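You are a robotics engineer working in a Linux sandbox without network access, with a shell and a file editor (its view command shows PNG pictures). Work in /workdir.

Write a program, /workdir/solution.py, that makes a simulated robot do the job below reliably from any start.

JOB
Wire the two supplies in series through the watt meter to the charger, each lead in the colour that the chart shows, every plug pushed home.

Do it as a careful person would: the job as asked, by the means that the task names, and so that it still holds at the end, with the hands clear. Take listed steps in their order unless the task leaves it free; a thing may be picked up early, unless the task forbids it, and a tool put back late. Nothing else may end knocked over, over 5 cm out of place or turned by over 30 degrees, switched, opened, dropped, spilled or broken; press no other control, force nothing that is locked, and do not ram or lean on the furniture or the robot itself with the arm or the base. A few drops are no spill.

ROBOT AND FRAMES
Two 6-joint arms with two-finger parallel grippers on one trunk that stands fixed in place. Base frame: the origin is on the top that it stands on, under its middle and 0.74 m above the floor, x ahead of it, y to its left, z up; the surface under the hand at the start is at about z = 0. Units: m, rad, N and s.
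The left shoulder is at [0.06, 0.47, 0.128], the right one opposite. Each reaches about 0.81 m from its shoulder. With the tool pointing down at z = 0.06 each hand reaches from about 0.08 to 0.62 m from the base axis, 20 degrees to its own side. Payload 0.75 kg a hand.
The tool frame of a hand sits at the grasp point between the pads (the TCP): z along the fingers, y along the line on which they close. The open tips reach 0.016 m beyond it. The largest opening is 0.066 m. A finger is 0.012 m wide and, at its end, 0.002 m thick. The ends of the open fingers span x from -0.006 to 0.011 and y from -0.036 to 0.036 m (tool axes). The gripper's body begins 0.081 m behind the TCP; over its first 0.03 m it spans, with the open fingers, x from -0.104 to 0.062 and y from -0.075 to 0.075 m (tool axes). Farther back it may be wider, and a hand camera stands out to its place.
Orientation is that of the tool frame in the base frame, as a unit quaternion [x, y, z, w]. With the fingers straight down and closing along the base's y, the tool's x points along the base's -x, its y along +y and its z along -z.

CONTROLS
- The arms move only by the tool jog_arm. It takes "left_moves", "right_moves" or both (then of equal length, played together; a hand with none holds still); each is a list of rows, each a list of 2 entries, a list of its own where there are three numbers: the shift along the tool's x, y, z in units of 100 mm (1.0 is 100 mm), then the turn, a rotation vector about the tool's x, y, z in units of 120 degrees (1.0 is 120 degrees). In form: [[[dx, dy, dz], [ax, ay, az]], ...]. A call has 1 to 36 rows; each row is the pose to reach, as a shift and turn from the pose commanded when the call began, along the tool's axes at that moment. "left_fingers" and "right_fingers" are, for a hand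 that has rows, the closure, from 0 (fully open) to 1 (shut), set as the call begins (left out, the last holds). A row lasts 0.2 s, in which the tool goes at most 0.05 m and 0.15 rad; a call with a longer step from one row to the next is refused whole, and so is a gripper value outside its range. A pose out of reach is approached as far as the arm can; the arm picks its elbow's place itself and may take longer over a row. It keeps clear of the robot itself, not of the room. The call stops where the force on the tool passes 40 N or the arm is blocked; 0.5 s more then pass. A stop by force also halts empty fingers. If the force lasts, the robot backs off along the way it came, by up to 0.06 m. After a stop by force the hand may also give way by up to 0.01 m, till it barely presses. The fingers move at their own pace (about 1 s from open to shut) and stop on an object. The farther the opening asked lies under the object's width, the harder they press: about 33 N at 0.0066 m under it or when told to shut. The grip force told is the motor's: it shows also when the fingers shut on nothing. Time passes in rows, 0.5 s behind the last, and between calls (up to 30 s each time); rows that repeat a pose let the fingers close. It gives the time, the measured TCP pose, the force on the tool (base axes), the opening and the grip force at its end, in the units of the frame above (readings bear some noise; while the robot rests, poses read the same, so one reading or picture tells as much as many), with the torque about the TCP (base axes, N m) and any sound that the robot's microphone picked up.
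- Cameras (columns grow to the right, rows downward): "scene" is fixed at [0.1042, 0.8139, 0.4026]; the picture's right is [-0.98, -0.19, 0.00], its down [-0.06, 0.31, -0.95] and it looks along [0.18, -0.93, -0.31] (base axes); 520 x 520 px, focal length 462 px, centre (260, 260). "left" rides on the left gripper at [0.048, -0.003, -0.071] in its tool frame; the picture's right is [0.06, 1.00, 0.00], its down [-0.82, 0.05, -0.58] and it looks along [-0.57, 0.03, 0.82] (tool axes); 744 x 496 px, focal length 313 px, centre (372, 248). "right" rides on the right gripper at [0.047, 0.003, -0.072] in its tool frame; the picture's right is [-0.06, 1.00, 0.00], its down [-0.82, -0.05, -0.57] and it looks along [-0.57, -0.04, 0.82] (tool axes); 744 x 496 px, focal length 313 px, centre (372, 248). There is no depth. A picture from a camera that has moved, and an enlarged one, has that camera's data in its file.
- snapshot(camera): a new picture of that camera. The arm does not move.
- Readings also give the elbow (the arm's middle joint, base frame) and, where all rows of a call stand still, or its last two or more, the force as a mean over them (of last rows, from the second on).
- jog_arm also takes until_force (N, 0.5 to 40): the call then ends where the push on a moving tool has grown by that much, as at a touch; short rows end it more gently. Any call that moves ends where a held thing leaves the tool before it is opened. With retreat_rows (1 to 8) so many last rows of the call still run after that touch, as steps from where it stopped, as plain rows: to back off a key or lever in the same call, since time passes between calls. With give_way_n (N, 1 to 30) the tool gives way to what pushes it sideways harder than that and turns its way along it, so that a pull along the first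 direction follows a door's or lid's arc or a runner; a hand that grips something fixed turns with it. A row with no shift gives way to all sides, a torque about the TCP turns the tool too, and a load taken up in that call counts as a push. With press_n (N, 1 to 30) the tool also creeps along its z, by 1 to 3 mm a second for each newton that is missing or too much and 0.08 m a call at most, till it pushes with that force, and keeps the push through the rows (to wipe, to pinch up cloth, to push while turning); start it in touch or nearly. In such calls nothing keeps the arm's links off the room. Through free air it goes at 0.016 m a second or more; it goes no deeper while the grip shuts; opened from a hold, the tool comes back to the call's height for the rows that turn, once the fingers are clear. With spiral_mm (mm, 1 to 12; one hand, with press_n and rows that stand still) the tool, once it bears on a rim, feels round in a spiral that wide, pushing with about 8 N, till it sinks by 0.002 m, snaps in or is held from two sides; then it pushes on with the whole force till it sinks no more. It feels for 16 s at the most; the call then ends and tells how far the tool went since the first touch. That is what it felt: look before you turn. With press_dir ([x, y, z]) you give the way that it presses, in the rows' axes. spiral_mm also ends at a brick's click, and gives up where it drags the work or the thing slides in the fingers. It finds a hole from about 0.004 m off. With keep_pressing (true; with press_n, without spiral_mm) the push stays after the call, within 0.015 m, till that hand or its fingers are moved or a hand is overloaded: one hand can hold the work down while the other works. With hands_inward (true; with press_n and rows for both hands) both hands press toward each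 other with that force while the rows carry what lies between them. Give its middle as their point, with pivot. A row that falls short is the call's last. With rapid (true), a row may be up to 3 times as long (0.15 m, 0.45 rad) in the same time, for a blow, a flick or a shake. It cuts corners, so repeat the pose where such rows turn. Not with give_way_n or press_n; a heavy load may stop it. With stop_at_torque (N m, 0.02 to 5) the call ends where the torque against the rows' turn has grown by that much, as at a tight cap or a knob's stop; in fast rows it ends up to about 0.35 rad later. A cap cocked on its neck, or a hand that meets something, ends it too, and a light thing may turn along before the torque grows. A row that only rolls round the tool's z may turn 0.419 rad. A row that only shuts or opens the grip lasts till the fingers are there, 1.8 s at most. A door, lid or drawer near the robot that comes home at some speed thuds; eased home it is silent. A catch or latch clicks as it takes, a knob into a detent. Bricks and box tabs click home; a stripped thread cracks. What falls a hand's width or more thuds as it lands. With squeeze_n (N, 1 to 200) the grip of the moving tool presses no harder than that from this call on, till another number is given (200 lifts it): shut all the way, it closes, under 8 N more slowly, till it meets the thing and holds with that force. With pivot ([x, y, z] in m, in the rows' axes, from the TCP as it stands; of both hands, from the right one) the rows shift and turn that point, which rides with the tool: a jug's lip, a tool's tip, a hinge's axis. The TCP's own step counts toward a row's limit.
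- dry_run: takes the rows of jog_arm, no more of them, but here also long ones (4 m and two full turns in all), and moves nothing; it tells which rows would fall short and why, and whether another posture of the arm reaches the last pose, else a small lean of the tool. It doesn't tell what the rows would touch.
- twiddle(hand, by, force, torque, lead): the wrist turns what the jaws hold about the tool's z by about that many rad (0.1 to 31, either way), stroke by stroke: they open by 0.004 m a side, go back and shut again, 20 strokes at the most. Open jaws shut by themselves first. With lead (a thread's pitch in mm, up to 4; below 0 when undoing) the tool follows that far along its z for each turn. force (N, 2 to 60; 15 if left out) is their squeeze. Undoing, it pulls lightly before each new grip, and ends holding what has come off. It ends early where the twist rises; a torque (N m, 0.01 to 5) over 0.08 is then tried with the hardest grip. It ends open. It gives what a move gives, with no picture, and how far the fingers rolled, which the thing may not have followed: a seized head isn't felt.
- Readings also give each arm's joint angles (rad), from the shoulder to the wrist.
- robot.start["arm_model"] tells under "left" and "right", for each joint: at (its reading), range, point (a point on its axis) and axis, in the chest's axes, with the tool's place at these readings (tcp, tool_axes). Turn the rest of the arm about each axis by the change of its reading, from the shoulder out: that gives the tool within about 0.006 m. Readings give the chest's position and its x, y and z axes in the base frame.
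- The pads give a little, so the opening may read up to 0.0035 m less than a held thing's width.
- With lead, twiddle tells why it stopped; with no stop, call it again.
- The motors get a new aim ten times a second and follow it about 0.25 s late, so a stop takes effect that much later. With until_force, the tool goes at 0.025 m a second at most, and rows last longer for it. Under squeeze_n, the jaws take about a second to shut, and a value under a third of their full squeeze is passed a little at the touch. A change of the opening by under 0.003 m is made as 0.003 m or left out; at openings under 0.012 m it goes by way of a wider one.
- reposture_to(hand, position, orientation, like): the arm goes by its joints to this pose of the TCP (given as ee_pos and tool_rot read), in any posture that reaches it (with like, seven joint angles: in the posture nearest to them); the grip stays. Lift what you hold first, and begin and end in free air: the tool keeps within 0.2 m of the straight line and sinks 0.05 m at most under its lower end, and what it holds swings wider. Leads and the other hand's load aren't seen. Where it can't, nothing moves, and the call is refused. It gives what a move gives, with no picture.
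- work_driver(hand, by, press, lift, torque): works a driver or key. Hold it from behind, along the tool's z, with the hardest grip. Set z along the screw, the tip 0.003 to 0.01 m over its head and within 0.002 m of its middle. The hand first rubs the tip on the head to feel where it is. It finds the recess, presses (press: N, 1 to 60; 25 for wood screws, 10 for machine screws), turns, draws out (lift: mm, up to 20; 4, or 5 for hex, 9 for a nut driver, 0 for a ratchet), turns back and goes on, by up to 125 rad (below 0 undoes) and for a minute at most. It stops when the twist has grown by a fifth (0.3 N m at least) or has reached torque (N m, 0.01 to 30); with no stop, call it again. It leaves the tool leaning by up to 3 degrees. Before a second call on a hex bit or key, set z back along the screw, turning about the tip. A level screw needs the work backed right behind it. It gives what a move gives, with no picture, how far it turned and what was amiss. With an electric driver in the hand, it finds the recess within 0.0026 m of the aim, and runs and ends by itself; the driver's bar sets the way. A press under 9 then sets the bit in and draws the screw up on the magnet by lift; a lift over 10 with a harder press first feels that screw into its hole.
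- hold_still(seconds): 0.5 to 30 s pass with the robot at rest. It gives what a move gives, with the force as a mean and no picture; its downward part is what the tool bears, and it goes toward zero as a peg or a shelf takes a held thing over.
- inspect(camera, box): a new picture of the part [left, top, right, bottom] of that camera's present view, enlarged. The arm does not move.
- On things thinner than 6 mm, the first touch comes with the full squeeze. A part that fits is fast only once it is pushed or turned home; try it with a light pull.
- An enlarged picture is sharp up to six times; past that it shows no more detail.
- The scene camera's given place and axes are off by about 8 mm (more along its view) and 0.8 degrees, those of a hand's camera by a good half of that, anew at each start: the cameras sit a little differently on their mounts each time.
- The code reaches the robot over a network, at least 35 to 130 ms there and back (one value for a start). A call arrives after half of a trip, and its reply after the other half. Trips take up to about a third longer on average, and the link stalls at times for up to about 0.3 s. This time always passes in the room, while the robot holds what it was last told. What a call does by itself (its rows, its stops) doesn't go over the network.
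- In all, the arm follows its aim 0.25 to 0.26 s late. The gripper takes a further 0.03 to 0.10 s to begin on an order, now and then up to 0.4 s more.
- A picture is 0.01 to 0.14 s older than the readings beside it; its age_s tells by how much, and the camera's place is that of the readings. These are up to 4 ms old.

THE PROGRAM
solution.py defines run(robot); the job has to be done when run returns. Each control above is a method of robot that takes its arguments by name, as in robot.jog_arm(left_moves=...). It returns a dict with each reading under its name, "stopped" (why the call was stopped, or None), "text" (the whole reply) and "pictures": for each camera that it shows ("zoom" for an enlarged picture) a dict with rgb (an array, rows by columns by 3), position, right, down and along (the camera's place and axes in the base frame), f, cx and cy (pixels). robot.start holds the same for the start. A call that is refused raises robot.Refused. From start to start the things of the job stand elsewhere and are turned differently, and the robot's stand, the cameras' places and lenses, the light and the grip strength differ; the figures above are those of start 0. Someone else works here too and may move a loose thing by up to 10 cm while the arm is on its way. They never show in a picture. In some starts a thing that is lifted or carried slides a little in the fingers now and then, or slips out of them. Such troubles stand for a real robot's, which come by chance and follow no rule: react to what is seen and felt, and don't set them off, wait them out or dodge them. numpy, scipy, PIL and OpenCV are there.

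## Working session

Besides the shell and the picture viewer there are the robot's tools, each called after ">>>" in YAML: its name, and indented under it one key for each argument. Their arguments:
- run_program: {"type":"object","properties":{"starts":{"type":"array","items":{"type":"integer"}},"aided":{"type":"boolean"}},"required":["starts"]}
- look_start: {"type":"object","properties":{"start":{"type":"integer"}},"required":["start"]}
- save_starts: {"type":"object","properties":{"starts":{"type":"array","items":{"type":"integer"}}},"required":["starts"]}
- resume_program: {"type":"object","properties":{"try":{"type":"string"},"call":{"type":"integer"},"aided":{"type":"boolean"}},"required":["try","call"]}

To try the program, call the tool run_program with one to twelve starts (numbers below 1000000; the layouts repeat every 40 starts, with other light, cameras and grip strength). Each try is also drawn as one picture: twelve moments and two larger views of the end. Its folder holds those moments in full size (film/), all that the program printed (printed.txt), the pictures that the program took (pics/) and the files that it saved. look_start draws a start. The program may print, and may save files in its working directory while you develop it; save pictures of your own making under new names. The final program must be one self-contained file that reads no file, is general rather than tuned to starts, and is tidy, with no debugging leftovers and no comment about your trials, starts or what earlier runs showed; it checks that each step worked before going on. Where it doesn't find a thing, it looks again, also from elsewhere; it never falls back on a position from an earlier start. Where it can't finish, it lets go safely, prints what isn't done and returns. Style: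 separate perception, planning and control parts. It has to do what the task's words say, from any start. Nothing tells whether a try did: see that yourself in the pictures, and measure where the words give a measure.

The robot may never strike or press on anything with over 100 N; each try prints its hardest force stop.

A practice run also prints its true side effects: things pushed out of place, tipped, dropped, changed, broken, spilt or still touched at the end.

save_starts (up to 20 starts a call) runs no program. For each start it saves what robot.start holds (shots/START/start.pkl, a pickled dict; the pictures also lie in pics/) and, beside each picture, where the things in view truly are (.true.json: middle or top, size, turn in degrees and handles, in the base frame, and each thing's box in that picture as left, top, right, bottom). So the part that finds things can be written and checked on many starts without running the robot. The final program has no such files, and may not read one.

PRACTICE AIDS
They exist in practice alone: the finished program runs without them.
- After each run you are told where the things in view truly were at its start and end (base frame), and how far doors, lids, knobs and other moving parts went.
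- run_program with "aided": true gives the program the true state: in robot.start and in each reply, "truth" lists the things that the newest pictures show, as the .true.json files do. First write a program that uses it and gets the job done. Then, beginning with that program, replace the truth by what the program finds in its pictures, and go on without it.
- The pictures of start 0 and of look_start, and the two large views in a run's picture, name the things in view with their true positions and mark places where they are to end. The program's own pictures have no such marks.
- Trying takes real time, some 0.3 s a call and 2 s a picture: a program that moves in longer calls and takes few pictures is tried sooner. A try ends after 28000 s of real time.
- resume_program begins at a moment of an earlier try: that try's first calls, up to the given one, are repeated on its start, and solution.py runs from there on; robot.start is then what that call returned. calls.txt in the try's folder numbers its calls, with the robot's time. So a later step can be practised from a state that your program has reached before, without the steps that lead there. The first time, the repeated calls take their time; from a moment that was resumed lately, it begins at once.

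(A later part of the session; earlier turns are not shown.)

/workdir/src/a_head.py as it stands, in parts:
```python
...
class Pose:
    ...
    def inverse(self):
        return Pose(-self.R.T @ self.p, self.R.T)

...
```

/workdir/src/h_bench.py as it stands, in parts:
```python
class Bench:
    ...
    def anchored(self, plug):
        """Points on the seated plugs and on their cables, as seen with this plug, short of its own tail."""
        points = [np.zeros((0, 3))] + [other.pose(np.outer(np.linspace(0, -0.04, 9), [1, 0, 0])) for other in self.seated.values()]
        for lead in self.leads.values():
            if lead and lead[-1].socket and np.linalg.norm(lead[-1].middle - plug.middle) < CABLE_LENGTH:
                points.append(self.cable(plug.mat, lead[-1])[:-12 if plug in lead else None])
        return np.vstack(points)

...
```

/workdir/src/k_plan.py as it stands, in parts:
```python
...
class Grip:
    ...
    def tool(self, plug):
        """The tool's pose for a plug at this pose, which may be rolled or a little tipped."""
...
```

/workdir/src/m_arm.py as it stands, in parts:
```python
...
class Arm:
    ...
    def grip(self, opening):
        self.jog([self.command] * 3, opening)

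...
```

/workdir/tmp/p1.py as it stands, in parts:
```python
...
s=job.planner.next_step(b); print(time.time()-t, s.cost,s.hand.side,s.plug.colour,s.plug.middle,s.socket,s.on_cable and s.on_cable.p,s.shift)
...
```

```bash
cd /workdir && cat src/k_plan.py src/m_arm.py
```

```text
# ======================================================================================
# Planning
# ======================================================================================

DRAG_COST = 2.5
GRIP_POINT = FINGERTIP - [4.5 * MM, 0, 4.5 * MM]  # The spot between the pads that a plug's axis passes.


@dataclass
class Grip:
    """A way to hold a plug: how far behind its front, the hand's angles to it, and the opening before."""
    behind: float = 18 * MM
    pitch: float = 15 * DEG
    roll: float = 0.0
    yaw: float = 0.0
    opening: float = 0.028

    @property
    def awkwardness(self):
        return (abs(self.behind - Grip.behind) / 0.03 + abs(self.pitch - Grip.pitch) + 1.5 * abs(self.roll)
                + 2 * abs(self.yaw) + (Grip.opening - self.opening) / 0.04)

    def tool(self, plug):
        """The tool's pose for a plug at this pose, which may be rolled or a little tipped."""
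        place = plug([-self.behind, 0, 0])
        place[2] = max(place[2], BODY_HALF if self.behind else 4 * MM)
        tip = np.arcsin(plug.R[2, 0])
        axes = hand_axes(plug.yaw + self.yaw, self.pitch + (tip if abs(tip) > 12 * DEG else 0), self.roll)
        return Pose(place - axes @ GRIP_POINT, axes)


GRIPS = sorted((Grip(behind * MM, pitch * DEG, roll * DEG, yaw * DEG, opening)
                for behind in (12, 15, 18, 21, 24) for pitch in (0, 15, 27)
                for roll, yaw in ((0, 0), (-12, 0), (12, 0), (-24, 0), (24, 0), (0, -12), (0, 12))
                for opening in (0.028, 0.021)), key=lambda grip: grip.awkwardness)


CABLE_GRIP = Grip(behind=0.0, pitch=0.0, opening=0.02)


@dataclass
class Step:
    """Take a plug and push it into a socket or lay it down at a spot; or drag it by its cable."""
    cost: float
    hand: "Hand"
    plug: Plug
    grip: Grip
    socket: str = None
    spot: Pose = None
    on_cable: Pose = None
    shift: np.ndarray = None


def hand_outline(opening):
    """Points on the fingers, the gripper's body and the camera, in the tool's frame."""
    fingers = [[0.003 + front * (0.006 + 0.12 * up), side * (opening / 2 + outer * min(0.003 + 0.43 * up, 0.04)), FINGERTIP[2] - up]
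               for up in np.arange(0, 0.095, 0.008) for front in (-1, 1) for side in (-1, 1) for outer in (0, 0.5, 1)]
    body = [[x, y, -0.081] for x in np.linspace(-0.104, 0.062, 5) for y in np.linspace(-0.075, 0.075, 5)]
    return np.array(fingers + body + [[0.07, y, -0.055] for y in (-0.025, 0.025)])


def box_distances(points, low, high):
    return np.linalg.norm(np.maximum(np.maximum(low - points, points - high), 0), axis=-1)


def clearance(bench, tool, opening):
    """The least distance from the hand to the rig, to the plugs in it and to the robot's feet."""
    points = tool(hand_outline(opening))
    local = bench.rig.inverse(points)
    distances = [box_distances(local, [0, -BOX_HALF_WIDTH, 0], [RIG_DEPTH, BOX_HALF_WIDTH, RIG_HEIGHT]),
                 box_distances(local, [-0.004, -RIG_HALF_WIDTH, 0], [RIG_DEPTH, RIG_HALF_WIDTH, 0.014])]
    distances += [box_distances(local - socket_point(name), [-BODY_LENGTH - 0.006, -BODY_HALF, -BODY_HALF],
                                [0, BODY_HALF, BODY_HALF]) for name in bench.seated]
    distances += [np.linalg.norm(points[:, :2] - middle, axis=1) - 0.6 * radius for middle, radius in ROBOT_FEET]
    return min(values.min() for values in distances)


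def between_pads(plug):
    """Where shutting fingers put a plug that lies at this pose in the tool's frame."""
    along = unit(plug.R[:, 0] * [1, 0, 1])
    return Pose(plug.p * [1, 0, 1], np.column_stack([along, [0, 1, 0], np.cross(along, [0, 1, 0])]))


def upright(held):
    """A held plug's pose in the tool's frame, rolled about its axis to lie square to the pads."""
    along = held.R[:, 0]
    across = unit([0, 1, 0] - along * along[1])
    return Pose(held.p, np.column_stack([along, across, np.cross(along, across)]))


def before_socket(rig, name, gap, height=0.0):
    """A plug's pose with its pin's tip `gap` before a socket's mouth."""
    return rig @ Pose(socket_point(name) + [-PIN_LENGTH - gap, 0, height])


class Planner:
    """Chooses the next step. It remembers the grips that didn't work."""

    def __init__(self, hands, links):
        self.hands, self.links, self.missed = hands, links, []

    def next_step(self, bench):
        """The cheapest step; a link that is begun comes first. None if there is none."""
        steps = []
        for link, lead in bench.leads.items():
            sockets = [name for name in link if name not in bench.seated]
            link_cost = self.covering(bench, link) if len(sockets) == 2 else -4.0
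            for plug in (plug for plug in lead if not plug.socket):
                options = []
                for hand in self.hands:
                    cost, grip = self.best_grip(bench, hand, plug)
                    for socket in sockets if grip else []:
                        step = self.step_to(bench, hand, plug, grip, socket, link)
                        if step:
                            step.cost += cost + sum(self.tangling(bench, plug, mate, socket, link)
                                                    for mate in lead if mate is not plug)
                            options.append(step)
                if min((step.cost for step in options), default=np.inf) > DRAG_COST:
                    options += filter(None, [self.drag(bench, plug, lead)])
                for step in options:
                    step.cost += link_cost + 3 * max(0.0, 1.0 - plug.score)
                steps += options
        return min(steps, key=lambda step: step.cost, default=None)

    @staticmethod
    def covering(bench, link):
        """A cost for the other leads' plugs that this link's cable will hang over."""
        left, right = (socket_point(name)[1] for name in link)
        turn = np.linspace(0, np.pi, 40)
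        sweep = 0.15 - 0.32 * (left - right)
        cable = bench.rig(np.column_stack([-BODY_LENGTH - sweep * np.sin(turn),
                                           (left + right + (left - right) * np.cos(turn)) / 2, 0 * turn]))
        return sum(0.8 * np.exp(-(np.linalg.norm((cable - plug.middle)[:, :2], axis=1).min() / 0.02) ** 2)
                   for plug in bench.loose if plug not in bench.leads[link])

    @staticmethod
    def tangling(bench, plug, mate, socket, link):
        """A cost for taking a lead's first plug towards its mate or across it."""
        if mate.socket:
            return 0.0
        side = 1 if plug.middle[1] > mate.middle[1] else -1
        spread = side * (bench.rig(socket_point(socket))[1] - mate.middle[1])
        return 10 * np.clip(0.08 - spread, 0, 0.15) + 1.5 * ((socket == link[0]) != (side > 0))

    def best_grip(self, bench, hand, plug):
        """The cost of the best grip that this hand can reach, and that grip."""
        best, anchored = (np.inf, None), bench.anchored(plug)
        for grip in GRIPS if hand.near(plug.middle) else []:
            if grip.awkwardness >= best[0]:
                break
            cost = grip.awkwardness + self.hindrance(bench, plug.mat, anchored, plug.pose, grip)
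            cost += 3 * plug.mat.clutter(plug.pose, patch(np.linspace(-60, 0, 21), [0, 3]), but=plug.colour)
            if cost < best[0] and self.comes_down_on(hand, grip.tool(plug.pose)):
                best = (cost, grip)
        return best

    @staticmethod
    def comes_down_on(hand, tool):
        return hand.reaches(tool, tool.shifted([0, 0, 0.07]))

    def hindrance(self, bench, mat, anchored, place, grip, half_width=BODY_HALF):
        """A cost for what the hand would hit, come down on or shut in when it grips at a place."""
        tool = grip.tool(place)
        room = clearance(bench, tool, grip.opening)
        if room < 2 * MM:
            return np.inf
        swept = patch(-grip.behind / MM + np.arange(-6, 7, 3), np.arange(half_width / MM + 4.5, grip.opening / 2 / MM + 4.6, 1.5))
        between = box_distances(tool.inverse(anchored), [-0.008, -grip.opening / 2, -0.08], [0.012, grip.opening / 2, 0.02])
        repeats = sum(0.3 * (np.linalg.norm(tool.p - other.p) < 0.02)
                      + 0.8 * np.exp(-(np.linalg.norm(tool.twist_from(other) * np.repeat([1, 0.02], 3)) / 0.004) ** 2)
                      for other in self.missed)
        return (10 * mat.clutter(place, swept) + 2 * max(0.0, 1 - room / 0.012) ** 2 + repeats
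                + 6 * max(0.0, 1 - between.min(initial=1.0) / (5 * MM)))

    def drag(self, bench, plug, lead):
        """The step that drags a plug into the open by its cable. None if there is none."""
        cable, anchored = bench.cable(plug.mat, plug), bench.anchored(plug)
        grips = []
        for index, hand, way in itertools.product(range(3, 30, 2), self.hands, (1, -1)):
            along = way * (cable[index - 2] - cable[index + 2])
            place = Pose.flat(*cable[index, :2], np.arctan2(along[1], along[0]), CABLE_RADIUS)
            others = anchored[np.linalg.norm(anchored[:, None] - cable[:index + 8], axis=2).min(1) > 4 * MM]
            cost = 0.03 * index + 0.2 * abs(place.yaw) + self.hindrance(bench, plug.mat, others, place, CABLE_GRIP, CABLE_RADIUS)
            if cable[index, 2] < 0.015 and hand.near(place.p) and np.isfinite(cost):
                grips.append((cost + 0.2 * (hand.sign * place.p[1] < 0), index, hand, place))
        for cost, index, hand, place in sorted(grips, key=lambda entry: entry[0]):
            tool, steps = CABLE_GRIP.tool(place), []
            if not self.comes_down_on(hand, tool):
                continue
            for length, turn in itertools.product((0.035, 0.06), np.arange(0, 360, 30) * DEG):
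                shift = length * np.array([np.cos(turn), np.sin(turn), 0])
                pushing = max(0.0, unit(shift) @ unit(cable[index - 2] - cable[index + 2]))
                taut = any(mate.socket and np.linalg.norm(place.p + shift - mate.tail) > CABLE_LENGTH - index * CABLE_STEP - 0.03
                           for mate in lead)
                after = self.hindrance(bench, plug.mat, anchored, plug.pose.shifted(shift), Grip())
                if not taut and np.isfinite(after) and clearance(bench, tool.shifted(shift), 0.01) > 0.01 and hand.reaches(tool.shifted(shift)):
                    steps.append(Step(DRAG_COST + cost + 0.5 * after + pushing, hand, plug, CABLE_GRIP, on_cable=place, shift=shift))
            if steps:
                return min(steps, key=lambda step: step.cost)
        return None

    def serves(self, bench, hand, socket):
        """Whether a hand can push a plug into this socket, with some reach to spare."""
        return hand.reaches(*(Grip().tool(before_socket(bench.rig, socket, gap, height)).shifted([0, -0.008 * hand.sign, 0])
                              for gap, height in ((-0.035, 0), (0.03, 0.06))))

    def hand_for(self, rig, socket):
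        """The hand on a socket's side."""
        return max(self.hands, key=lambda hand: hand.sign * rig(socket_point(socket))[1])

    def step_to(self, bench, hand, plug, grip, socket, link):
        """The step that brings a plug to a socket, or else to where the other hand can take it over."""
        if self.serves(bench, hand, socket):
            stretch = max(0.0, 0.05 - hand.sign * bench.rig(socket_point(socket))[1])
            return Step(2 * stretch, hand, plug, grip, socket=socket)
        spots = [Pose.flat(x, y, bench.rig.yaw, BODY_HALF) for x in bench.rig.p[0] - np.arange(0.06, 0.2, 0.015)
                 for y in -hand.sign * np.arange(-0.02, 0.07, 0.01)]
        anchors = [bench.seated[name].tail for name in link if name in bench.seated]

        def cost(spot):
            clutter = bench.map_over(spot.p).clutter(spot, patch(np.arange(-45, 20, 4), [0, 4, 8, 12, 16, 20]))
            return (8 * clutter + 3 * abs(spot.p[0] - bench.rig.p[0] + 0.1) + 3 * hand.sign * spot.p[1]
                    + sum(30 * max(0.0, np.linalg.norm(spot.p - anchor) - 0.2) for anchor in anchors))

        for spot in sorted(spots, key=cost):
            if all(other.reaches(Grip().tool(spot), Grip().tool(spot).shifted([0, -0.01 * other.sign, 0.07])) for other in self.hands):
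                return Step(1.0 + cost(spot), hand, plug, grip, spot=spot)
        return None

    def brace(self, rig, helper, socket):
        """Where the idle hand can press the rig down, near this socket but clear of the other hand."""
        for y, height in sorted(RIG_TOPS, key=lambda top: helper.sign * top[0]):
            axes = hand_axes(rig.yaw, 20 * DEG, -helper.sign * 25 * DEG)
            tool = Pose(rig([0.016, y, height + 0.004]) - axes @ [0, 0, FINGERTIP[2]], axes)
            if helper.sign * (y - socket_point(socket)[1]) > 0.155 and helper.reaches(tool, tool.shifted([0, 0, 0.08])):
                return tool
        return None


# ======================================================================================
# Control: one arm and its hand
# ======================================================================================

JOINT_STIFFNESS = np.array([105.0, 265.0, 225.0, 92.0, 92.0, 10.0])
SNAG_FORCE = 13.0
JOINT_FRICTION = np.array([5.5, 9.5, 7.5, 3.5, 3.5, 5.0]) * 1e-3


class Setback(Exception):
    """A step didn't work; the job goes on with a new look at the bench."""


class Link:
    """The robot's controls. Keeps the newest readings and commands, and counts the snaps heard."""

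    def __init__(self, robot):
        self.robot, self.start, self.reading, self.snaps = robot, robot.start, robot.start, 0
        self.commands = {side: self.pose(side) for side in SIDES}

    def pose(self, side):
        return Pose(self.reading[f"{side}_ee_pos"], Rotation.from_quat(self.reading[f"{side}_tool_rot"]).as_matrix())

    def call(self, control, **arguments):
        try:
            reply = getattr(self.robot, control)(**arguments)
        except self.robot.Refused as refusal:
            raise Setback(f"{control} was refused: {refusal}") from refusal
        self.snaps += any(sound in str(reply.get("heard")) for sound in ("snap", "click"))
        if "left_ee_pos" in reply:
            self.reading = reply
        if reply.get("stopped"):
            self.commands = {side: self.pose(side) for side in SIDES}
        return reply


class Arm:
    """Moves one arm. Poses and angles are those that its motors read.

    Each joint trails its command by a droop plus a friction band. Both are learnt as the arm
    moves and are commanded on top.
    """

    def __init__(self, robot, side, chain):
        self.robot, self.side, self.chain = robot, side, chain
        self.lag = np.column_stack([np.zeros(6), JOINT_FRICTION])
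        self.lag_covariance = np.array([np.diag([4e-3, 0.3 * band]) ** 2 for band in JOINT_FRICTION])

    def told(self, name):
        return self.robot.reading[f"{self.side}_{name}"]

    @property
    def pose(self):
        return self.robot.pose(self.side)

    @property
    def command(self):
        return self.robot.commands[self.side]

    @property
    def angles(self):
        return self.angles_at(self.pose)

    def angles_at(self, pose):
        counted = np.array(self.told("joint angles"))[JOINTS]
        exact = self.chain.inverse(pose, counted)
        return counted if exact is None else exact

    def jog(self, poses, opening=None, **options):
        """Play commanded poses as rows. False if the robot stopped short of the last."""
        for first in range(0, len(poses), 36):
            batch = poses[first:first + 36]
            steps = [self.command.inverse @ pose for pose in batch]
            options[f"{self.side}_moves"] = [
                [(step.p / 0.1).tolist(), (rotation_vector(step.R) / (120 * DEG)).tolist()] for step in steps]
            if opening is not None:
                options[f"{self.side}_fingers"] = float(np.clip(1 - opening / FULL_OPENING, 0, 1))
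            reply = self.robot.call("jog_arm", **options)
            astray = np.linalg.norm(self.pose.p - batch[-1].p) > 0.07
            if reply["stopped"] or "short by" in reply["text"] or astray:
                self.robot.commands[self.side] = self.pose
                return False
            self.robot.commands[self.side] = batch[-1]
        return True

    def grip(self, opening):
        self.jog([self.command] * 3, opening)

    def line(self, start, end, speed):
        """Joint angles, one set a row, that take the tool along a straight line."""
        first, last = self.chain.forward(start), self.chain.forward(end)
        turn = max(np.linalg.norm(last.twist_from(first)[3:]), abs((end - start)[5] - (end - start)[0]))
        count = int(max(1, np.ceil(np.linalg.norm(last.p - first.p) / speed), np.ceil(turn / 0.125)))
        rows = []
        for share in np.arange(1, count + 1) / count:
            blend = start + (end - start) * share
            straight = self.chain.inverse(Pose(first.p + (last.p - first.p) * share, self.chain.forward(blend).R), blend)
            rows.append(straight if self.chain.allows(straight, 0.03) else blend)
        return rows

    def follow(self, rows, opening=None, **options):
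        """Command rows of joint angles, splitting any step that is too long for one row."""
        poses = [self.command]
        for pose in map(self.chain.forward, rows):
            start, twist = poses[-1], pose.twist_from(poses[-1])
            count = int(max(np.linalg.norm(twist[:3]) / 0.048, np.linalg.norm(twist[3:]) / 0.144)) + 1
            poses += [start.moved(twist * k / count) for k in range(1, count + 1)]
        return self.jog(poses[1:], opening, **options)

    def move(self, stops, speed, opening=None):
        """Go through a list of joint angles along straight lines. False if it fell short."""
        rows = [self.angles]
        for stop in stops:
            rows += self.line(rows[-1], stop, speed)
        droop, band = self.lag.T
        ways, pushed = np.zeros(6), []
        for before, after in zip(rows, rows[1:]):
            ways = np.where(np.abs(after - before) > min(1.5e-3, 0.03 / len(rows)), np.sign(after - before), ways)
            pushed.append(after + droop + band * ways)
        if not self.follow(pushed + [pushed[-1]] * 2 + [rows[-1] + droop], opening):
            return False
        self.learn_lag(pushed[-1] - self.angles, ways, rows[-1] - rows[0])
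        return True

    def run_up(self, goal, travel, lag):
        """Back off and come to joint angles with every joint sliding the way of `travel`.

        Returns the lag that the joints end with, which the next run should be given.
        """
        ways = np.where(travel < 0, -1.0, 1.0)
        start = goal + lag - ways * np.maximum(np.abs(travel), 4e-3)
        rows = [start - 2 * self.lag[:, 1] * ways] * 3 + list(np.linspace(start, goal + lag, 5)) + [goal + lag] * 2
        if not self.follow(rows):
            raise Setback(f"the {self.side} arm was stopped")
        return self.angles_at(self.command) - self.angles

    def push(self, goal, lag, point, *forces):
        """Bear on something at a point of the tool, with one force after the other, in base axes."""
        levers = self.chain.jacobian(goal, self.chain.forward(goal)(point))[:3]
        aims = goal + lag + np.array(forces) @ levers / JOINT_STIFFNESS
        count = 2 + int(np.linalg.norm(self.chain.forward(aims[0]).p - self.command.p) / 0.006)
        return self.follow([*np.linspace(self.angles_at(self.command), aims[0], count + 1)[1:-1], *aims, aims[-1], aims[-1]])

    def relax(self):
        """Stay in place without bearing on anything."""
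        self.push(self.angles, self.lag[:, 0], np.zeros(3), np.zeros(3))

    def learn_lag(self, lags, ways, travel):
        """One Kalman step for each joint's droop and friction band."""
        for joint, (lag, covariance) in enumerate(zip(self.lag, self.lag_covariance)):
            covariance += np.diag([0.006, 0.001]) ** 2 * min(np.abs(travel).max(), 0.5) + np.eye(2) * 2e-4 ** 2
            if ways[joint]:
                row = np.array([1.0, ways[joint]])
                gain = covariance @ row / (row @ covariance @ row + 1.5e-3 ** 2)
                lag += gain * np.clip(lags[joint] - row @ lag, -0.012, 0.012)
                covariance -= np.outer(gain, row @ covariance)
            lag[1] = np.clip(lag[1], 0.0, 2.5 * JOINT_FRICTION[joint])


class Hand:
    """An arm with its fingers and camera. Poses are true ones, as far as the calibration knows."""

    def __init__(self, robot, side, calibration):
        self.robot, self.side, self.calibration = robot, side, calibration
        self.sign = 1 if side == "left" else -1
        self.arm = Arm(robot, side, calibration.chains[side])
        self.lens = View(robot.start["pictures"][side])
        self.mount = self.told_mount = self.arm.pose.inverse @ self.lens.read
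        self.home = self.arm.angles

    @property
    def pose(self):
        return self.calibration.tool(self.side, self.arm.angles)

    @property
    def opening(self):
        return self.arm.told("opening")

    def posture(self, pose):
        """Joint angles that put the tool at a pose. None if it is out of reach."""
        seed = self.home.copy()
        seed[5] += self.sign * (pose @ Pose(R=hand_axes(0, 0))).yaw
        angles = self.calibration.angles(self.side, pose, seed)
        if angles is not None:
            angles[5] = wrap(angles[5])
        return angles if self.arm.chain.allows(angles) else None

    def near(self, point):
        """Whether a point is close enough to the shoulder to be worth trying."""
        return np.linalg.norm(point[:2] - self.arm.chain.points[0, :2]) < 0.7

    def reaches(self, *poses):
        return all(self.posture(pose) is not None for pose in poses)

    def needed(self, pose):
        angles = self.posture(pose)
        if angles is None:
            raise Setback(f"a pose is out of the {self.side} arm's reach")
        return angles

    def go(self, *poses, speed=0.04, opening=None):
        """Move through poses; the last has to be reached."""
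        stops = [self.posture(pose) for pose in poses[:-1]] + [self.needed(poses[-1])]
        if not self.arm.move([stop for stop in stops if stop is not None], speed, opening):
            raise Setback(f"the {self.side} arm was stopped")

    def carry(self, pose):
        """Take what the hand holds to a pose, bit by bit. If it snags, go back to the start."""
        start, first, last = self.pose, self.arm.angles, self.needed(pose)
        stops = self.arm.line(first, last, 0.006)
        for stop in stops[:-2][3::4] + [last]:
            moved = self.arm.move([stop], 0.013)
            if self.opening < 0.5 * MM or (not moved and "left the tool" in self.robot.reading["text"]):
                raise Setback("the lead slipped out of the hand")
            if not moved or np.linalg.norm(self.arm.told("wrist_force")) > SNAG_FORCE:
                note("snag", np.round(self.arm.told("wrist_force")), self.pose.p * 1000)
                self.go(start, speed=0.015)
                raise Setback("the lead snagged")

    def behind_camera(self, place, axes):
        """The tool's pose, with these axes, that has the camera at this place."""
        return Pose(place - axes @ self.told_mount.p, axes)

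    def look(self, points=None):
        """A picture, enlarged to the part that holds these points if any are given."""
        if points is None:
            picture = self.robot.call("snapshot", camera=self.side)["pictures"][self.side]
        else:
            size = np.array(self.lens.rgb.shape[1::-1])
            pixels = np.clip(self.lens.project((self.pose @ self.mount).inverse(points)), 0, size)
            half = np.maximum(np.ptp(pixels, axis=0) / 2, 50)
            middle = np.clip((pixels.min(0) + pixels.max(0)) / 2, half, size - half)
            box = np.round(np.r_[middle - half, middle + half]).astype(int).tolist()
            picture = self.robot.call("inspect", camera=self.side, box=box)["pictures"]["zoom"]
        view = View(picture)
        view.side, view.opening = self.side, self.opening
        view.angles = self.arm.angles_at(view.read @ self.told_mount.inverse)
        return self.placed(view)

    def placed(self, view):
        """The view with its camera's true pose by the present calibration."""
        view.mount = self.mount
        view.camera = self.calibration.tool(self.side, view.angles) @ self.mount
        return view
```

```bash
cd /workdir && cat src/n_insertion.py src/o_lookout.py
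```

```text
# ======================================================================================
# Control: one plug into one socket
# ======================================================================================

ENTERED = 5.5 * MM  # From this depth on, a pin is past its socket's funnel.


class Insertion:
    """A held plug on the axis of a socket. `mouth` is the tool's pose with the pin's tip in the mouth."""

    def __init__(self, hand, axes, tip, mouth):
        self.hand, self.axes, self.tip, self.mouth = hand, axes, tip, mouth
        self.snaps_before = hand.robot.snaps
        self.travel = self.angles_for([4 * MM, 0, 0]) - self.angles_for([-4 * MM, 0, 0])
        self.lags = [hand.arm.lag[:, 0] + hand.arm.lag[:, 1] * np.sign(self.travel)]

    @property
    def place(self):
        """The pin's tip from the socket's mouth, in the rig's axes."""
        return (self.hand.pose(self.tip) - self.mouth(self.tip)) @ self.axes

    @property
    def depth(self):
        return self.place[0]

    @property
    def snapped(self):
        return self.hand.robot.snaps > self.snaps_before

    @property
    def lag(self):
        return np.mean(self.lags[-3:], 0)

    def angles_for(self, place):
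        return self.hand.needed(self.mouth.shifted(self.axes @ place))

    def come_to(self, place):
        self.lags.append(self.hand.arm.run_up(self.angles_for(place), self.travel, self.lag))
        note("come", (self.place - place) * 1000)

    def push(self, force, place):
        went_on = self.hand.arm.push(self.angles_for(place), self.lag, self.tip, force * self.axes[:, 0])
        note("push", force, self.place * 1000, np.round(self.hand.arm.told("wrist_force")), self.hand.robot.snaps, went_on)
        return went_on

    def press(self, force):
        return self.push(force, [self.depth + 1 * MM, 0, 0])

    def sound(self, sight_line):
        """Touch the panel above the hole. A picture tells the socket's direction; this tells how far it is."""
        self.come_to([-4 * MM, 0, 6 * MM])
        self.push(5, [0, 0, 6 * MM])
        if abs(self.depth) > 3.5 * MM:
            return False
        self.mouth = self.mouth.shifted(sight_line * self.depth / (sight_line @ self.axes[:, 0]))
        return True

    def wiggle(self, force, sideways):
        """Bear on the funnel and push sideways all round, so that the pin slips to its middle."""
        turn = np.arctan2(-self.place[2], -self.place[1]) + np.r_[0, np.linspace(0, 2 * np.pi, 11)]
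        forces = [[force, sideways * np.cos(angle), sideways * np.sin(angle)] for angle in turn] + [[force, 0, 0]]
        lag = (self.lag + self.hand.arm.lag[:, 0]) / 2
        self.hand.arm.push(self.angles_for([self.depth + 1 * MM, 0, 0]), lag, self.tip, *forces @ self.axes.T)
        note("push", "w%d" % sideways, self.place * 1000)

    def enter(self):
        """Slide the pin into the hole with little force. False if it is caught at the mouth."""
        for _ in range(3):
            self.come_to([-1.5 * MM, 0, 0])
            if np.linalg.norm(self.place[1:]) < 0.9 * MM:
                break
        self.push(4, [2 * MM, 0, 0])
        for force, sideways in ((8, 2), (9, 4), (10, 6), (11, 7)):
            if self.depth < ENTERED:
                self.wiggle(force, sideways)
        return self.depth > ENTERED

    def back_out(self):
        """Draw the pin straight out, to a little before the panel."""
        self.hand.arm.relax()
        for force in (0, 6, 12, 18, 24):
            if self.depth > -3 * MM:
                self.hand.arm.push(self.angles_for([-8 * MM, 0, 0]), self.hand.arm.lag[:, 0], self.tip, -force * self.axes[:, 0])
        self.hand.arm.relax()


# ======================================================================================
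# Control: looking round
# ======================================================================================

STATION = np.array([0.25, 0.2, 0.55])  # Where the left camera looks down from; the right one opposite.
# Where the left camera sees most of the panel from: its place, and the hand's yaw and pitch in degrees.
PANEL_VIEWS = (([0.13, 0.18, 0.2], -10, 38), ([0.14, 0.03, 0.2], 5, 38), ([0.16, 0.1, 0.18], 0, 42),
               ([0.17, 0.22, 0.22], -20, 35), ([0.12, 0.08, 0.24], 0, 35))


class Lookout:
    """Takes the hands' cameras to where they see the mat and the panel."""

    def __init__(self, hands, calibration):
        self.hands, self.calibration = hands, calibration
        self.map_shifts = {hand.side: np.zeros(3) for hand in hands}

    @property
    def rig(self):
        return self.calibration.rig

    def park(self, hand, shift=(0, 0, 0)):
        """Take a hand high up, to where its camera sees its half of the mat between the open fingers."""
        if hand.pose.p[2] < 0.13:
            hand.go(hand.pose.shifted([0, 0, 0.14 - hand.pose.p[2]]), speed=0.02)
        tool = hand.behind_camera((STATION + shift) * [1, hand.sign, 1], hand_axes(hand.sign * 90 * DEG, -45 * DEG))
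        eye, gap = tool(hand.mount.p), tool(FINGERTIP)
        aim = eye + (gap - eye) * eye[2] / (eye[2] - gap[2])
        hand.go(tool.shifted([STATION[0] + shift[0] - aim[0], 0, 0]), speed=0.046, opening=FULL_OPENING)

    def mat_map(self, hand, shift):
        """A map of a hand's half of the mat, from its station shifted by so much."""
        self.park(hand, shift)
        views = [hand.look(np.array([[x, hand.sign * y, 0] for x in (0.04, 0.46) for y in span]))
                 for span in ((-0.17, 0.17), (0.15, 0.49))]
        for view in views:
            view.camera = view.camera.shifted(self.map_shifts[hand.side])
        return MatMap(views, self.rig, [0.26, hand.sign * 0.16], [0.25, 0.34])

    def correct_maps(self, mapped, found):
        """Learn how far the maps are off, from a plug that was then seen from close by."""
        miss = (found.middle - mapped.middle) * [1, 1, 0]
        if np.linalg.norm(miss) < 0.01:
            self.map_shifts[mapped.mat.side] += 0.5 * miss

    def search_rig(self, view):
        """Look for the row of sockets at any distance. True if it was found."""
        fixes, before = [], self.calibration.state[-3:].copy()
        for distance in np.arange(0.26, 0.50, 0.03):
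            self.calibration.suppose_rig([distance, 0.03, 0.0], [0.015, 0.1, 4 * DEG])
            fix = self.calibration.locate(view)
            if fix:
                fixes.append((sum(fix.support.values()), distance, fix))
        support, distance, fix = max(fixes, key=lambda entry: entry[0], default=(0, 0, None))
        note("search", support, distance)
        if support < 3.0:
            self.calibration.suppose_rig(before, [0.015, 0.015, 2 * DEG])
            return False
        self.calibration.suppose_rig([distance, 0.03, 0.0], [0.05, 0.2, 10 * DEG])
        self.calibration.learn(view, fix)
        return True

    def see_panel(self, view):
        """Measure a view against the sockets and learn from it. None if they aren't made out."""
        fix = self.calibration.locate(view)
        note("panel", fix and (fix.camera.twist_from(self.calibration.forecast(view)[0]) * np.repeat([1000, 1 / DEG], 3)).round(1), fix and np.round(list(fix.support.values()), 1))
        if fix is None or sum(fix.support.values()) < 1.3:
            return None
        self.calibration.learn(view, fix)
        return fix

    def look_from(self, hand, place, yaw, pitch):
        """A picture with the camera at a place; place and yaw are given as for the left hand."""
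        hand.go(hand.behind_camera(np.multiply(place, [1, hand.sign, 1]), hand_axes(hand.sign * yaw * DEG, pitch * DEG)),
                opening=FULL_OPENING)
        return hand.look()

    def find_rig(self, hand):
        """Find the rig wherever it stands, from one place after the other."""
        if not any(self.search_rig(self.look_from(hand, *place)) for place in PANEL_VIEWS):
            raise Setback("the sockets were not found")

    def look_at_sockets(self, hand, along):
        """A view of the sockets round a place along the panel, and its fix. Finds a moved rig again."""
        for attempt in range(3):
            hand.go(self.rig @ Pose([-0.04, along + 0.02 * attempt * hand.sign, 0.125], hand_axes(0, 20 * DEG)), opening=FULL_OPENING)
            view = hand.look(self.rig(np.array(list(itertools.product((0, -0.05), (along - 0.12, along + 0.12), (0.02, 0.06))))))
            fix = self.see_panel(view)
            if fix:
                return view, fix
            self.find_rig(hand)
        raise Setback("the sockets were not made out")

    def measure_camera(self, hand):
        """Find how a hand's camera truly sits, from its fingertips against the mat."""
        views = [hand.lens]
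        for x, y in ((0.14, 0.2), (0.11, 0.17), (0.13, 0.23), (0.10, 0.13), (0.15, 0.26), (0.09, 0.2)):
            views.append(self.look_from(hand, [x, y, 0.18], 0, 0))
            mount = measure_mount(views, hand.told_mount) if len(views) > 3 else None
            if mount:
                hand.mount = mount
                break
        note(hand.side, "mount", len(views), hand.mount.twist_from(hand.told_mount)[:3] * 1000)

    def calibrate(self):
        """Find the rig, and with its sockets each arm's errors."""
        self.park(self.hands[1])
        for hand in self.hands:
            self.measure_camera(hand)
            if hand is self.hands[0]:
                self.find_rig(hand)
            fixes = filter(None, (self.see_panel(self.look_from(hand, *place)) for place in PANEL_VIEWS[hand is self.hands[0]:]))
            if not list(itertools.islice(fixes, 1 if hand is self.hands[0] else 2)):
                self.find_rig(hand)
            for y in (0.04, 0.18):
                hand.go(Pose([self.rig.p[0] - 0.05, hand.sign * y, 0.095], hand_axes(self.rig.yaw, 22 * DEG)))
                self.see_panel(hand.look())
            self.park(hand)
```

```bash
cd /workdir && cat src/p_job.py; cat sol_dev.py dev.py rec.py tmp/p1.py
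```

```text
# ======================================================================================
# Control: the job
# ======================================================================================

MOST_STEPS = 45
CARRY_HEIGHT = 0.075
HOLD_FORCE = 27.0
HOME_GAP = 2.3 * MM  # A plug that stands farther off the panel is not home.
PLUG_BOX = np.array(list(itertools.product((-0.05, 0.03), (-0.025, 0.025), (0.0,))))
SOCKET_BOX = np.array(list(itertools.product((0.0,), (-0.035, 0.035), (-0.014, 0.014))))


class Job:
    """The whole job. `filled` are the sockets with a plug; `standing` gives the gaps of those not home."""

    def __init__(self, robot):
        self.robot, start = Link(robot), robot.start
        chest = Pose(start["chest position"], np.array(start["chest axes"]).T)
        self.calibration = Calibration({side: Chain(start["arm_model"][side], chest) for side in SIDES})
        self.hands = [Hand(self.robot, side, self.calibration) for side in SIDES]
        self.links = dict(LINKS)
        self.lookout, self.planner = Lookout(self.hands, self.calibration), Planner(self.hands, self.links)
        self.filled, self.standing, self.pressed_again, self.phantoms = set(), {}, [], []

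    @property
    def rig(self):
        return self.calibration.rig

    def colour_for(self, socket):
        return next(colour for link, colour in self.links.items() if socket in link)

    def run(self):
        """Do the job, step by step. True if a last look finds every plug home."""
        if not any(self.attempt(self.lookout.calibrate) for _ in range(3)):
            return False
        for _ in range(MOST_STEPS):
            standing = [name for name in self.standing if self.pressed_again.count(name) < 2]
            if standing:
                self.attempt(self.press_again, standing[0])
            elif len(self.filled) < len(SOCKETS):
                self.attempt(self.take_step)
            elif self.attempt(self.check_all) and len(self.filled) == len(SOCKETS) and all(
                    self.pressed_again.count(name) >= 2 for name in self.standing):
                return not self.standing
        return False

    def attempt(self, action, *arguments):
        """Do something, then clear the hands whether it worked or not. True if it worked."""
        try:
            action(*arguments)
            return True
        except Setback as setback:
            note("SETBACK", setback)
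            return False
        finally:
            for hand in self.hands:
                self.clear(hand)

    def clear(self, hand):
        """Let go and take a hand up and away."""
        for back in (0.0, 0.02, 0.05) if hand.pose.p[2] < 0.3 else ():
            try:
                if hand.opening < 0.018:
                    hand.arm.grip(0.024)
                if back:
                    hand.go(hand.pose.shifted([-back, 0, 0.01]), speed=0.01)
                return self.lookout.park(hand)
            except Setback as setback:
                note("SETBACK in clear", setback)
                continue

    def helper_of(self, hand):
        return next(other for other in self.hands if other is not hand)

    # ---- Looking ----

    def survey(self):
        """Map the mat from above, and from other places as long as plugs are missing."""
        maps = []
        for shift in ((0, 0, 0), (0.05, 0.05, 0), (-0.05, -0.04, -0.03)):
            maps += [self.lookout.mat_map(hand, shift) for hand in self.hands]
            bench = Bench(maps, self.rig, self.links, self.filled, self.phantoms)
            note("bench", bench.sure, " ".join("%s%.2f" % (p.colour[0], p.score) for p in bench.loose), bench=bench)
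            if bench.sure:
                break
        return bench

    def check(self, hand, sockets):
        """Look at neighbouring sockets and bring the record of them up to date."""
        view, fix = self.lookout.look_at_sockets(hand, np.mean([socket_point(name)[1] for name in sockets]))
        for name in sockets:
            gap = plug_gap(view, fix.camera, name, self.colour_for(name))
            self.standing.pop(name, None)
            if gap is not None:
                self.filled.add(name)
                if gap > HOME_GAP:
                    self.standing[name] = gap
            elif fix.support.get(name, 0) > 0.8:
                self.filled.discard(name)
            note("state", name, name in self.filled, self.standing.get(name))

    def check_all(self):
        names = list(SOCKETS)
        for pair in zip(names[::2], names[1::2]):
            hand = self.planner.hand_for(self.rig, pair[0])
            self.clear(self.helper_of(hand))
            self.check(hand, pair)

    # ---- Moving leads ----

    def take_step(self):
        bench = self.survey()
        step = self.planner.next_step(bench)
        if step is None:
            self.phantoms.clear()
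            self.planner.missed.clear()
            self.check_all()
            raise Setback("no loose plug is in sight and within reach")
        note("STEP", step.hand.side, step.plug.colour, step.plug.middle[:2] * 1000, round(step.plug.pose.yaw / DEG), step.socket or (step.spot and "spot%s" % (step.spot.p[:2] * 1000).round()) or "drag%s%s" % ((step.on_cable.p[:2] * 1000).round(), (step.shift[:2] * 1000).round()), "cost %.2f" % step.cost, [round(v) for v in (step.grip.behind / MM, step.grip.pitch / DEG, step.grip.roll / DEG, step.grip.yaw / DEG, step.grip.opening / MM)], bench=bench)
        tool = step.grip.tool(step.on_cable or step.plug.pose)
        self.planner.missed.append(tool)
        step.hand.go(tool.shifted([0, 0, 0.13]), tool.shifted([0, 0, 0.07]), speed=0.046)
        if step.on_cable:
            return self.drag(step)
        held, taken_at = self.pick(step)
        try:
            if step.socket:
                self.plug_in(step.hand, step.plug.colour, held, step.socket)
            else:
                self.lay_down(step.hand, step.spot @ upright(held).inverse)
            self.planner.missed.pop()
        except Setback as setback:
            note("SETBACK", setback)
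            if 0.009 < step.hand.opening < 0.016:
                self.lay_down(step.hand, taken_at)
            self.clear(step.hand)
        if step.socket:
            self.check(step.hand, [step.socket])

    def come_down(self, hand, tool, height, opening):
        hand.go(tool.shifted([0, 0, height + 0.015]), tool.shifted([0, 0, height]), speed=0.012, opening=opening)
        note("miss", (hand.pose.p - tool.p - [0, 0, height]) * 1000)

    def pick(self, step):
        """Grip a plug on the mat. Returns its pose in the tool's frame, and the tool's pose."""
        hand, plug = step.hand, step.plug
        for height, reach in ((0.022, 0.025), (0.0, 0.005)):
            plug = plug_from_close(hand.look(plug.pose(PLUG_BOX * 1.3)), self.rig, plug, reach)
            if plug is None:
                self.phantoms.append(step.plug)
                raise Setback("the plug is not where it was")
            note("plug at", (plug.middle - step.plug.middle) * 1000, rotation_vector(step.plug.pose.R.T @ plug.pose.R) / DEG)
            self.come_down(hand, step.grip.tool(plug.pose), height, step.grip.opening)
        self.lookout.correct_maps(step.plug, plug)
        held = between_pads(hand.pose.inverse @ plug.pose)
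        hand.arm.grip(0.0)
        note("opening", hand.opening)
        if abs(hand.opening - 0.012) > 0.0022:
            raise Setback("the fingers didn't shut on the plug alone")
        return held, hand.pose

    def drag(self, step):
        """Take a plug's cable and drag the plug into the open."""
        hand = step.hand
        place = cable_from_close(hand.look(step.on_cable(PLUG_BOX)), self.rig, step.plug.colour, step.on_cable)
        if place is None:
            raise Setback("the cable is not where it was")
        tool = step.grip.tool(place)
        self.come_down(hand, tool, 0.0, step.grip.opening)
        hand.arm.grip(0.0)
        note("cable opening", hand.opening)
        hand.carry(tool.shifted([0, 0, 6 * MM]))
        hand.carry(tool.shifted(step.shift + [0, 0, 6 * MM]))

    def bring(self, hand, tool):
        """Lift a held plug and carry it to above a pose of the tool, round the rig's corner if need be."""
        lifted = hand.pose.shifted([0, 0, CARRY_HEIGHT + 5 * MM - hand.pose.p[2]])
        above = tool.shifted([0, 0, lifted.p[2] - tool.p[2]])
        near = [pose.shifted(-self.rig.R[:, 0] * max(0.0, self.rig.inverse(pose.p)[0] + 0.055)) for pose in (lifted, above)]
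        stops = [hand.pose]
        for stop in (lifted, *near, above):
            if np.abs(stop.twist_from(stops[-1])).max() > 4 * MM and (stop is above or hand.reaches(stop)):
                stops.append(stop)
        for stop in stops[1:]:
            hand.carry(stop)

    def lay_down(self, hand, tool):
        if np.linalg.norm((tool.p - hand.pose.p)[:2]) > 0.01:
            self.bring(hand, tool)
        hand.go(tool.shifted([0, 0, 2 * MM]), speed=0.012)

    # ---- Plugging in ----

    def in_hand(self, view, hand, colour, held):
        held = plug_in_hand(view, colour, held)
        if held is None or hand.opening < 0.009:
            raise Setback("the plug is no longer in the hand")
        note("held", held.p * 1000, np.arctan2(-held.R[2, 0], -held.R[0, 0]) / DEG)
        return held

    def plug_in(self, hand, colour, held, socket):
        """Carry a held plug to its socket, line it up by eye and by touch, and push it home."""
        self.bring(hand, before_socket(self.rig, socket, 0.03) @ upright(held).inverse)
        held = self.in_hand(hand.look((hand.pose @ held)(PLUG_BOX)), hand, colour, held)
        for _ in range(4):
            held, insertion, sight_line = self.line_up(hand, colour, held, socket)
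            if insertion.sound(sight_line) and insertion.enter() and self.press_home(insertion, socket):
                self.filled.add(socket)
                note("CHECK", socket)
                hand.arm.grip(0.026)
                return hand.go(hand.pose.shifted([0, 0, 0.04]), speed=0.015)
            note("RETRY")
            insertion.back_out()
        raise Setback("the plug didn't go home")

    def line_up(self, hand, colour, held, socket):
        """Bring a held plug before its socket and see how the two stand to each other.

        Returns the plug's pose in the tool's frame, the insertion and the line of sight.
        """
        for _ in range(3):
            tools = [before_socket(self.rig, socket, gap) @ upright(held).inverse for gap in (0.017, 0.009)]
            if self.rig.inverse(tools[1](hand_outline(0.012)[-27:]))[:, 2].min() < RIG_HEIGHT + 0.008:
                raise Setback("the plug has turned too far in the fingers")
            hand.go(*tools, speed=0.008)
            view = hand.look(np.vstack([(hand.pose @ held)([[-0.04, 0, 0]]), self.rig(socket_point(socket) + SOCKET_BOX)]))
            held, fix = self.in_hand(view, hand, colour, held), self.calibration.locate(view)
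            if fix is None or fix.support.get(socket, 0) < 0.4:
                note("no rim", fix and fix.support)
                continue
            seen = (fix.camera @ hand.mount.inverse @ held).shifted(-socket_point(socket))
            note("tip", seen(PIN_TIP) * 1000, "axis", seen.R[1:, 0] / DEG)
            if np.linalg.norm(seen(PIN_TIP)[1:]) < 4.5 * MM and np.linalg.norm(seen.R[1:, 0]) < 3 * DEG:
                tip = hand.pose @ Pose(held(PIN_TIP))
                square = tip.moved(np.r_[-self.rig.R @ seen(PIN_TIP), self.rig.R @ np.cross(seen.R[:, 0], [1, 0, 0])])
                insertion = Insertion(hand, self.rig.R, held(PIN_TIP), square @ Pose(-held(PIN_TIP)))
                return held, insertion, unit(square.p - view.camera.p)
            self.calibration.learn(view, fix)
        raise Setback("the socket was not made out")

    def press_home(self, insertion, socket):
        """Push a plug along its axis, harder and harder, till it snaps in. False if it doesn't.

        Before the push gets hard enough to turn the rig, the other hand holds that down.
        """
        helper, braced = self.helper_of(insertion.hand), False
        turning_force = 10.0 / (abs(socket_point(socket)[1]) + RIG_HALF_WIDTH)
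        try:
            for force in np.arange(10, 36, 2.5):
                if insertion.snapped or insertion.depth > PIN_LENGTH + 6 * MM:
                    break
                if not braced and (force > turning_force or insertion.depth > PIN_LENGTH):
                    braced = True
                    self.hold_rig(helper, socket)
                if not insertion.press(force):
                    break
            return insertion.snapped
        finally:
            shift = max(0.0, insertion.depth - PIN_LENGTH)
            insertion.hand.arm.relax()
            self.calibration.loosen_rig(np.array([0.5 * MM, 0.3 * MM, 0.1 * DEG]) * (1 + shift / MM))
            if braced:
                helper.arm.relax()
                self.lookout.park(helper)

    def hold_rig(self, helper, socket):
        """Press the rig onto the mat with the idle hand's fingertips."""
        tool = self.planner.brace(self.rig, helper, socket)
        if tool:
            helper.go(tool.shifted([0, 0.03 * helper.sign, 0.2]), tool.shifted([0, 0, 0.04]), opening=0.0)
            helper.go(tool.shifted([0, 0, 5 * MM]), speed=0.01)
            for force in (8, HOLD_FORCE):
                helper.arm.push(helper.arm.angles, helper.arm.lag[:, 0], FINGERTIP * [0, 0, 1], [0, 0, -force])
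                note("hold", self.rig.inverse(helper.pose(FINGERTIP * [0, 0, 1])) * 1000, np.round(helper.arm.told("wrist_force")))

    def press_again(self, socket):
        """Take hold of a plug that stands off the panel and push it home."""
        note("AGAIN", socket, self.standing[socket])
        self.pressed_again.append(socket)
        hand, plug = self.planner.hand_for(self.rig, socket), self.rig @ Pose(socket_point(socket) - [self.standing[socket], 0, 0])
        tool = Grip().tool(plug)
        hand.go(tool.shifted([0, 0, 0.1]))
        self.come_down(hand, tool, 0.0, 0.024)
        tip = (hand.pose.inverse @ plug)(PIN_TIP)
        hand.arm.grip(0.0)
        if abs(hand.opening - 0.012) < 0.0022:
            mouth = hand.pose.shifted(self.rig.R[:, 0] * (self.standing[socket] - PIN_LENGTH))
            self.press_home(Insertion(hand, self.rig.R, tip, mouth), socket)
        self.clear(hand)
        self.check(hand, [socket])


def run(robot):
    job = Job(robot)
    if job.run():
        print("All five leads are plugged in, and every plug is home.")
        return
    for name in SOCKETS:
        if name not in job.filled or name in job.standing:
            print(f"Not done: the {job.colour_for(name)} plug for {name} is not home.")
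    print("The job could not be finished and checked.")
import sys; sys.path.insert(0,'/workdir')
import dev
from rec import Rec
def run(robot):
    robot=Rec(robot); dev.ROBOT=robot
    dev.MOST_STEPS=20
    job=dev.Job(robot); dev.JOB=job
    try:
        print('result',job.run())
    finally:
        robot.save(); dev.finish()
import glob,pickle,json,sys,time,os
for _f in sorted(glob.glob('/workdir/src/*.py')): exec(compile(open(_f).read(),_f,'exec'))
np.set_printoptions(suppress=True,linewidth=200,precision=2)
from m import mont
def views(run):
    out=[]; last=None
    for i,(n,k,r,*c) in enumerate(pickle.load(open(run+'/log.pkl','rb'))):
        if 'left_ee_pos' in r: last=r
        for cam,p in r.get('pictures',{}).items():
            v=View(p); v.hand=k.get('camera',cam); v.kind=n; v.index=i; v.reading=last; v.truth=r.get('truth'); out.append(v)
    return out
def draw(im,px,col=(0,255,0),s=1):
    for u in np.reshape(px,(-1,2)):
        if np.all(np.abs(u)<5000): cv2.circle(im,tuple(np.round((u+.5)*s*16-8).astype(int).tolist()),12,col,-1,cv2.LINE_AA,4)
def true_plugs(truth):
    out=[]
    for t in truth:
        if 'plug' in t['name']:
            R=rotation([0,0,(t['yaw']+90)*DEG])@rotation([0,(t['tilt']-90)*DEG,0])
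            out.append((t['name'].split()[0],Pose(np.array(t['centre'])+R@[0.0106,0,0],R)))
    return out
def show_plug(v,pose,colour,size=300,gain=1.3):
    pts,nrm,tg,found,on=outline_edges(v,pose,colour,0.6*MM); px=v.project(pose(pts))
    c=(px.min(0)+px.max(0))/2; h=(px.max(0)-px.min(0)).max()*0.62; s=size/(2*h)
    M=np.array([[s,0,size/2-s*c[0]],[0,s,size/2-s*c[1]]]); im=cv2.warpAffine((v.rgb[...,::-1]*gain).clip(0,255).astype('u1'),M,(size,size),flags=cv2.INTER_CUBIC)
    draw(im,(px*s+M[:,2])[found]); draw(im,(px*s+M[:,2])[~found],(255,0,255)); return im[::-1,::-1].copy()
class _R: pass
def load_job(run):
    L=pickle.load(open(run+'/log.pkl','rb')); r=_R(); r.start=L[0][2]; job=Job(r)
    st,mounts=pickle.load(open(run+'/cal.pkl','rb')); job.calibration.state=st; job.calibration.covariance=np.eye(27)*1e-3**2
    H={h.side:h for h in job.hands}
    for s,m in mounts.items(): H[s].mount=Pose(*m)
    vs=[]
    for v in views(run):
        if v.kind=='start' or v.hand=='scene': continue
        h=H[v.hand]; job.robot.reading=v.reading; v.n=v.index; v.side=v.hand; v.opening=h.opening
        v.angles=h.arm.angles_at(v.read@h.told_mount.inverse); vs.append(h.placed(v))
    return job,vs,L
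def map_image(m,plugs=(),ways=()):
    b,r,y=m.shares; im=np.where(m.seen[...,None],235,170)*np.ones(3); 
    im=im*(1-np.clip(b+r+y,0,1))[...,None]+r[...,None]*[0,0,230]+y[...,None]*[0,190,220]; im=im.clip(0,255).astype('u1')
    def px(p): return ((np.asarray(p)[...,:2]-m.origin)/MM)[...,::-1]
    for w in ways:
        if w is not None: draw(im,px(w),(0,200,0))
    for p in plugs:
        c=px(p.pose([[0,.008,0],[.017,0,0],[0,-.008,0],[-.03,-.008,0],[-.03,.008,0]])); cv2.polylines(im,[np.round(c).astype(int)],True,(255,80,0),1,cv2.LINE_AA)
    im=im[::-1,::-1].copy()
    for p in plugs:
        c=np.array(im.shape[1::-1])-px(p.pose([.02,0,0])); cv2.putText(im,'%d'%(p.score*100),(int(c[0])-8,int(c[1])),0,.4,(200,0,0),1,cv2.LINE_AA)
    return im

ROBOT=None; JOB=None; NOTES=[]; STATES=[]
def _fmt(a):
    if isinstance(a,np.ndarray): return '['+' '.join('%.1f'%v if abs(a).max()>1.5 else '%.2f'%v for v in a.ravel())+']'
    if isinstance(a,(float,np.floating)): return '%.4g'%a
    return str(a).replace('np.float64','')
def note(*a,bench=None):
    n=len(ROBOT.log)-1 if ROBOT else 0
    line='%d '%n+' '.join(_fmt(x) for x in a); NOTES.append(line)
    if ROBOT is None: print(line); return
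    STATES.append((n,JOB.calibration.state.copy(),JOB.calibration.covariance.copy(),set(JOB.filled)))
    if bench is not None:
        P=bench.loose
        cv2.imwrite('map%03d.png'%n,np.hstack([map_image(m,P,[np.array([m.apparent(p) for p in w]) for (mm,_),w in bench.cables.items() if mm is m]) for m in bench.maps[:2]]))
def finish():
    open('notes.txt','w').write('\n'.join(NOTES)+'\n')
    pickle.dump((JOB.calibration.state,{h.side:(h.mount.p,h.mount.R) for h in JOB.hands}),open('cal.pkl','wb'))
    pickle.dump(STATES,open('states.pkl','wb'))
    print('filled',len(JOB.filled),'steps',sum('STEP' in l for l in NOTES),'retries',sum('RETRY' in l for l in NOTES),'again',sum('AGAIN' in l for l in NOTES),[l.replace('SETBACK ','')[:34] for l in NOTES if 'SETBACK' in l][:6])
import pickle,time
class Rec:
    """dev only: records the calls"""
    def __init__(s,robot): s._r=robot; s.start=robot.start; s.Refused=robot.Refused; s.log=[('start',{},robot.start)]; s.keep=True
    def __getattr__(s,n):
        def f(**k):
            r=getattr(s._r,n)(**k); s.log.append((n,k,r)); return r
        return f
    def save(s): pickle.dump(s.log,open('log.pkl','wb'))
import dev
from dev import *
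# replay the planner on recorded surveys
def bench_at(run,n):
    job,vs,L=load_job(run); ST=pickle.load(open(run+'/states.pkl','rb')); st=[s for s in ST if s[0]==n][-1]
    job.calibration.state=st[1]; H={h.side:h for h in job.hands}
    V=[H[v.side].placed(v) for v in vs if v.n<=n][-4:]
    maps=[MatMap(V[2*k:2*k+2],job.rig,[0.26,h.sign*0.16],[0.25,0.34]) for k,h in enumerate(job.hands)]
    return job,Bench(maps,job.rig,job.links,st[3],[])
t=time.time(); job,b=bench_at('runs/016_start53',222); print(time.time()-t); t=time.time()
s=job.planner.next_step(b); print(time.time()-t, s.cost,s.hand.side,s.plug.colour,s.plug.middle,s.socket,s.on_cable and s.on_cable.p,s.shift)
cv2.imwrite('tmp/a.png',np.hstack([map_image(m,b.loose,[np.array([m.apparent(p) for p in w]) for (mm,_),w in b.cables.items() if mm is m]) for m in b.maps])[100:])
```

```bash
cd /workdir && cat >> tmp/p1.py <<'EOF'
p=s.plug; A=b.anchored(p); T=s.grip.tool(p.pose); print(s.grip); L=T.inverse(A); d=np.linalg.norm(L,axis=1); print((L[d<0.045]*1000).round())
EOF
python3 - < tmp/p1.py
```

```text
0 pairings black [4.9 28.6 28.6]
2.1175293922424316
1.7590789794921875 -1.8514176894716559 left black [0.33 0.23 0.01] meter in - None None
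Grip(behind=0.024, pitch=0.47123889803846897, roll=0.4188790204786391, yaw=0.0, opening=0.028)
[[-34.  24.  -0.]
 [-30.  24.  -3.]
 [-26.  24.  -5.]
 [-21.  24.  -7.]
 [-17.  24.  -9.]
 [ 28.  23. -21.]
 [ 23.  23. -20.]
 [ 18.  23. -20.]
 [ 13.  23. -19.]
 [  9.  23. -19.]
 [  4.  23. -18.]
 [ -1.  23. -17.]
 [ -5.  23. -15.]
 [ -9.  23. -13.]
 [-14.  22. -11.]
 [-18.  22. -10.]]
```

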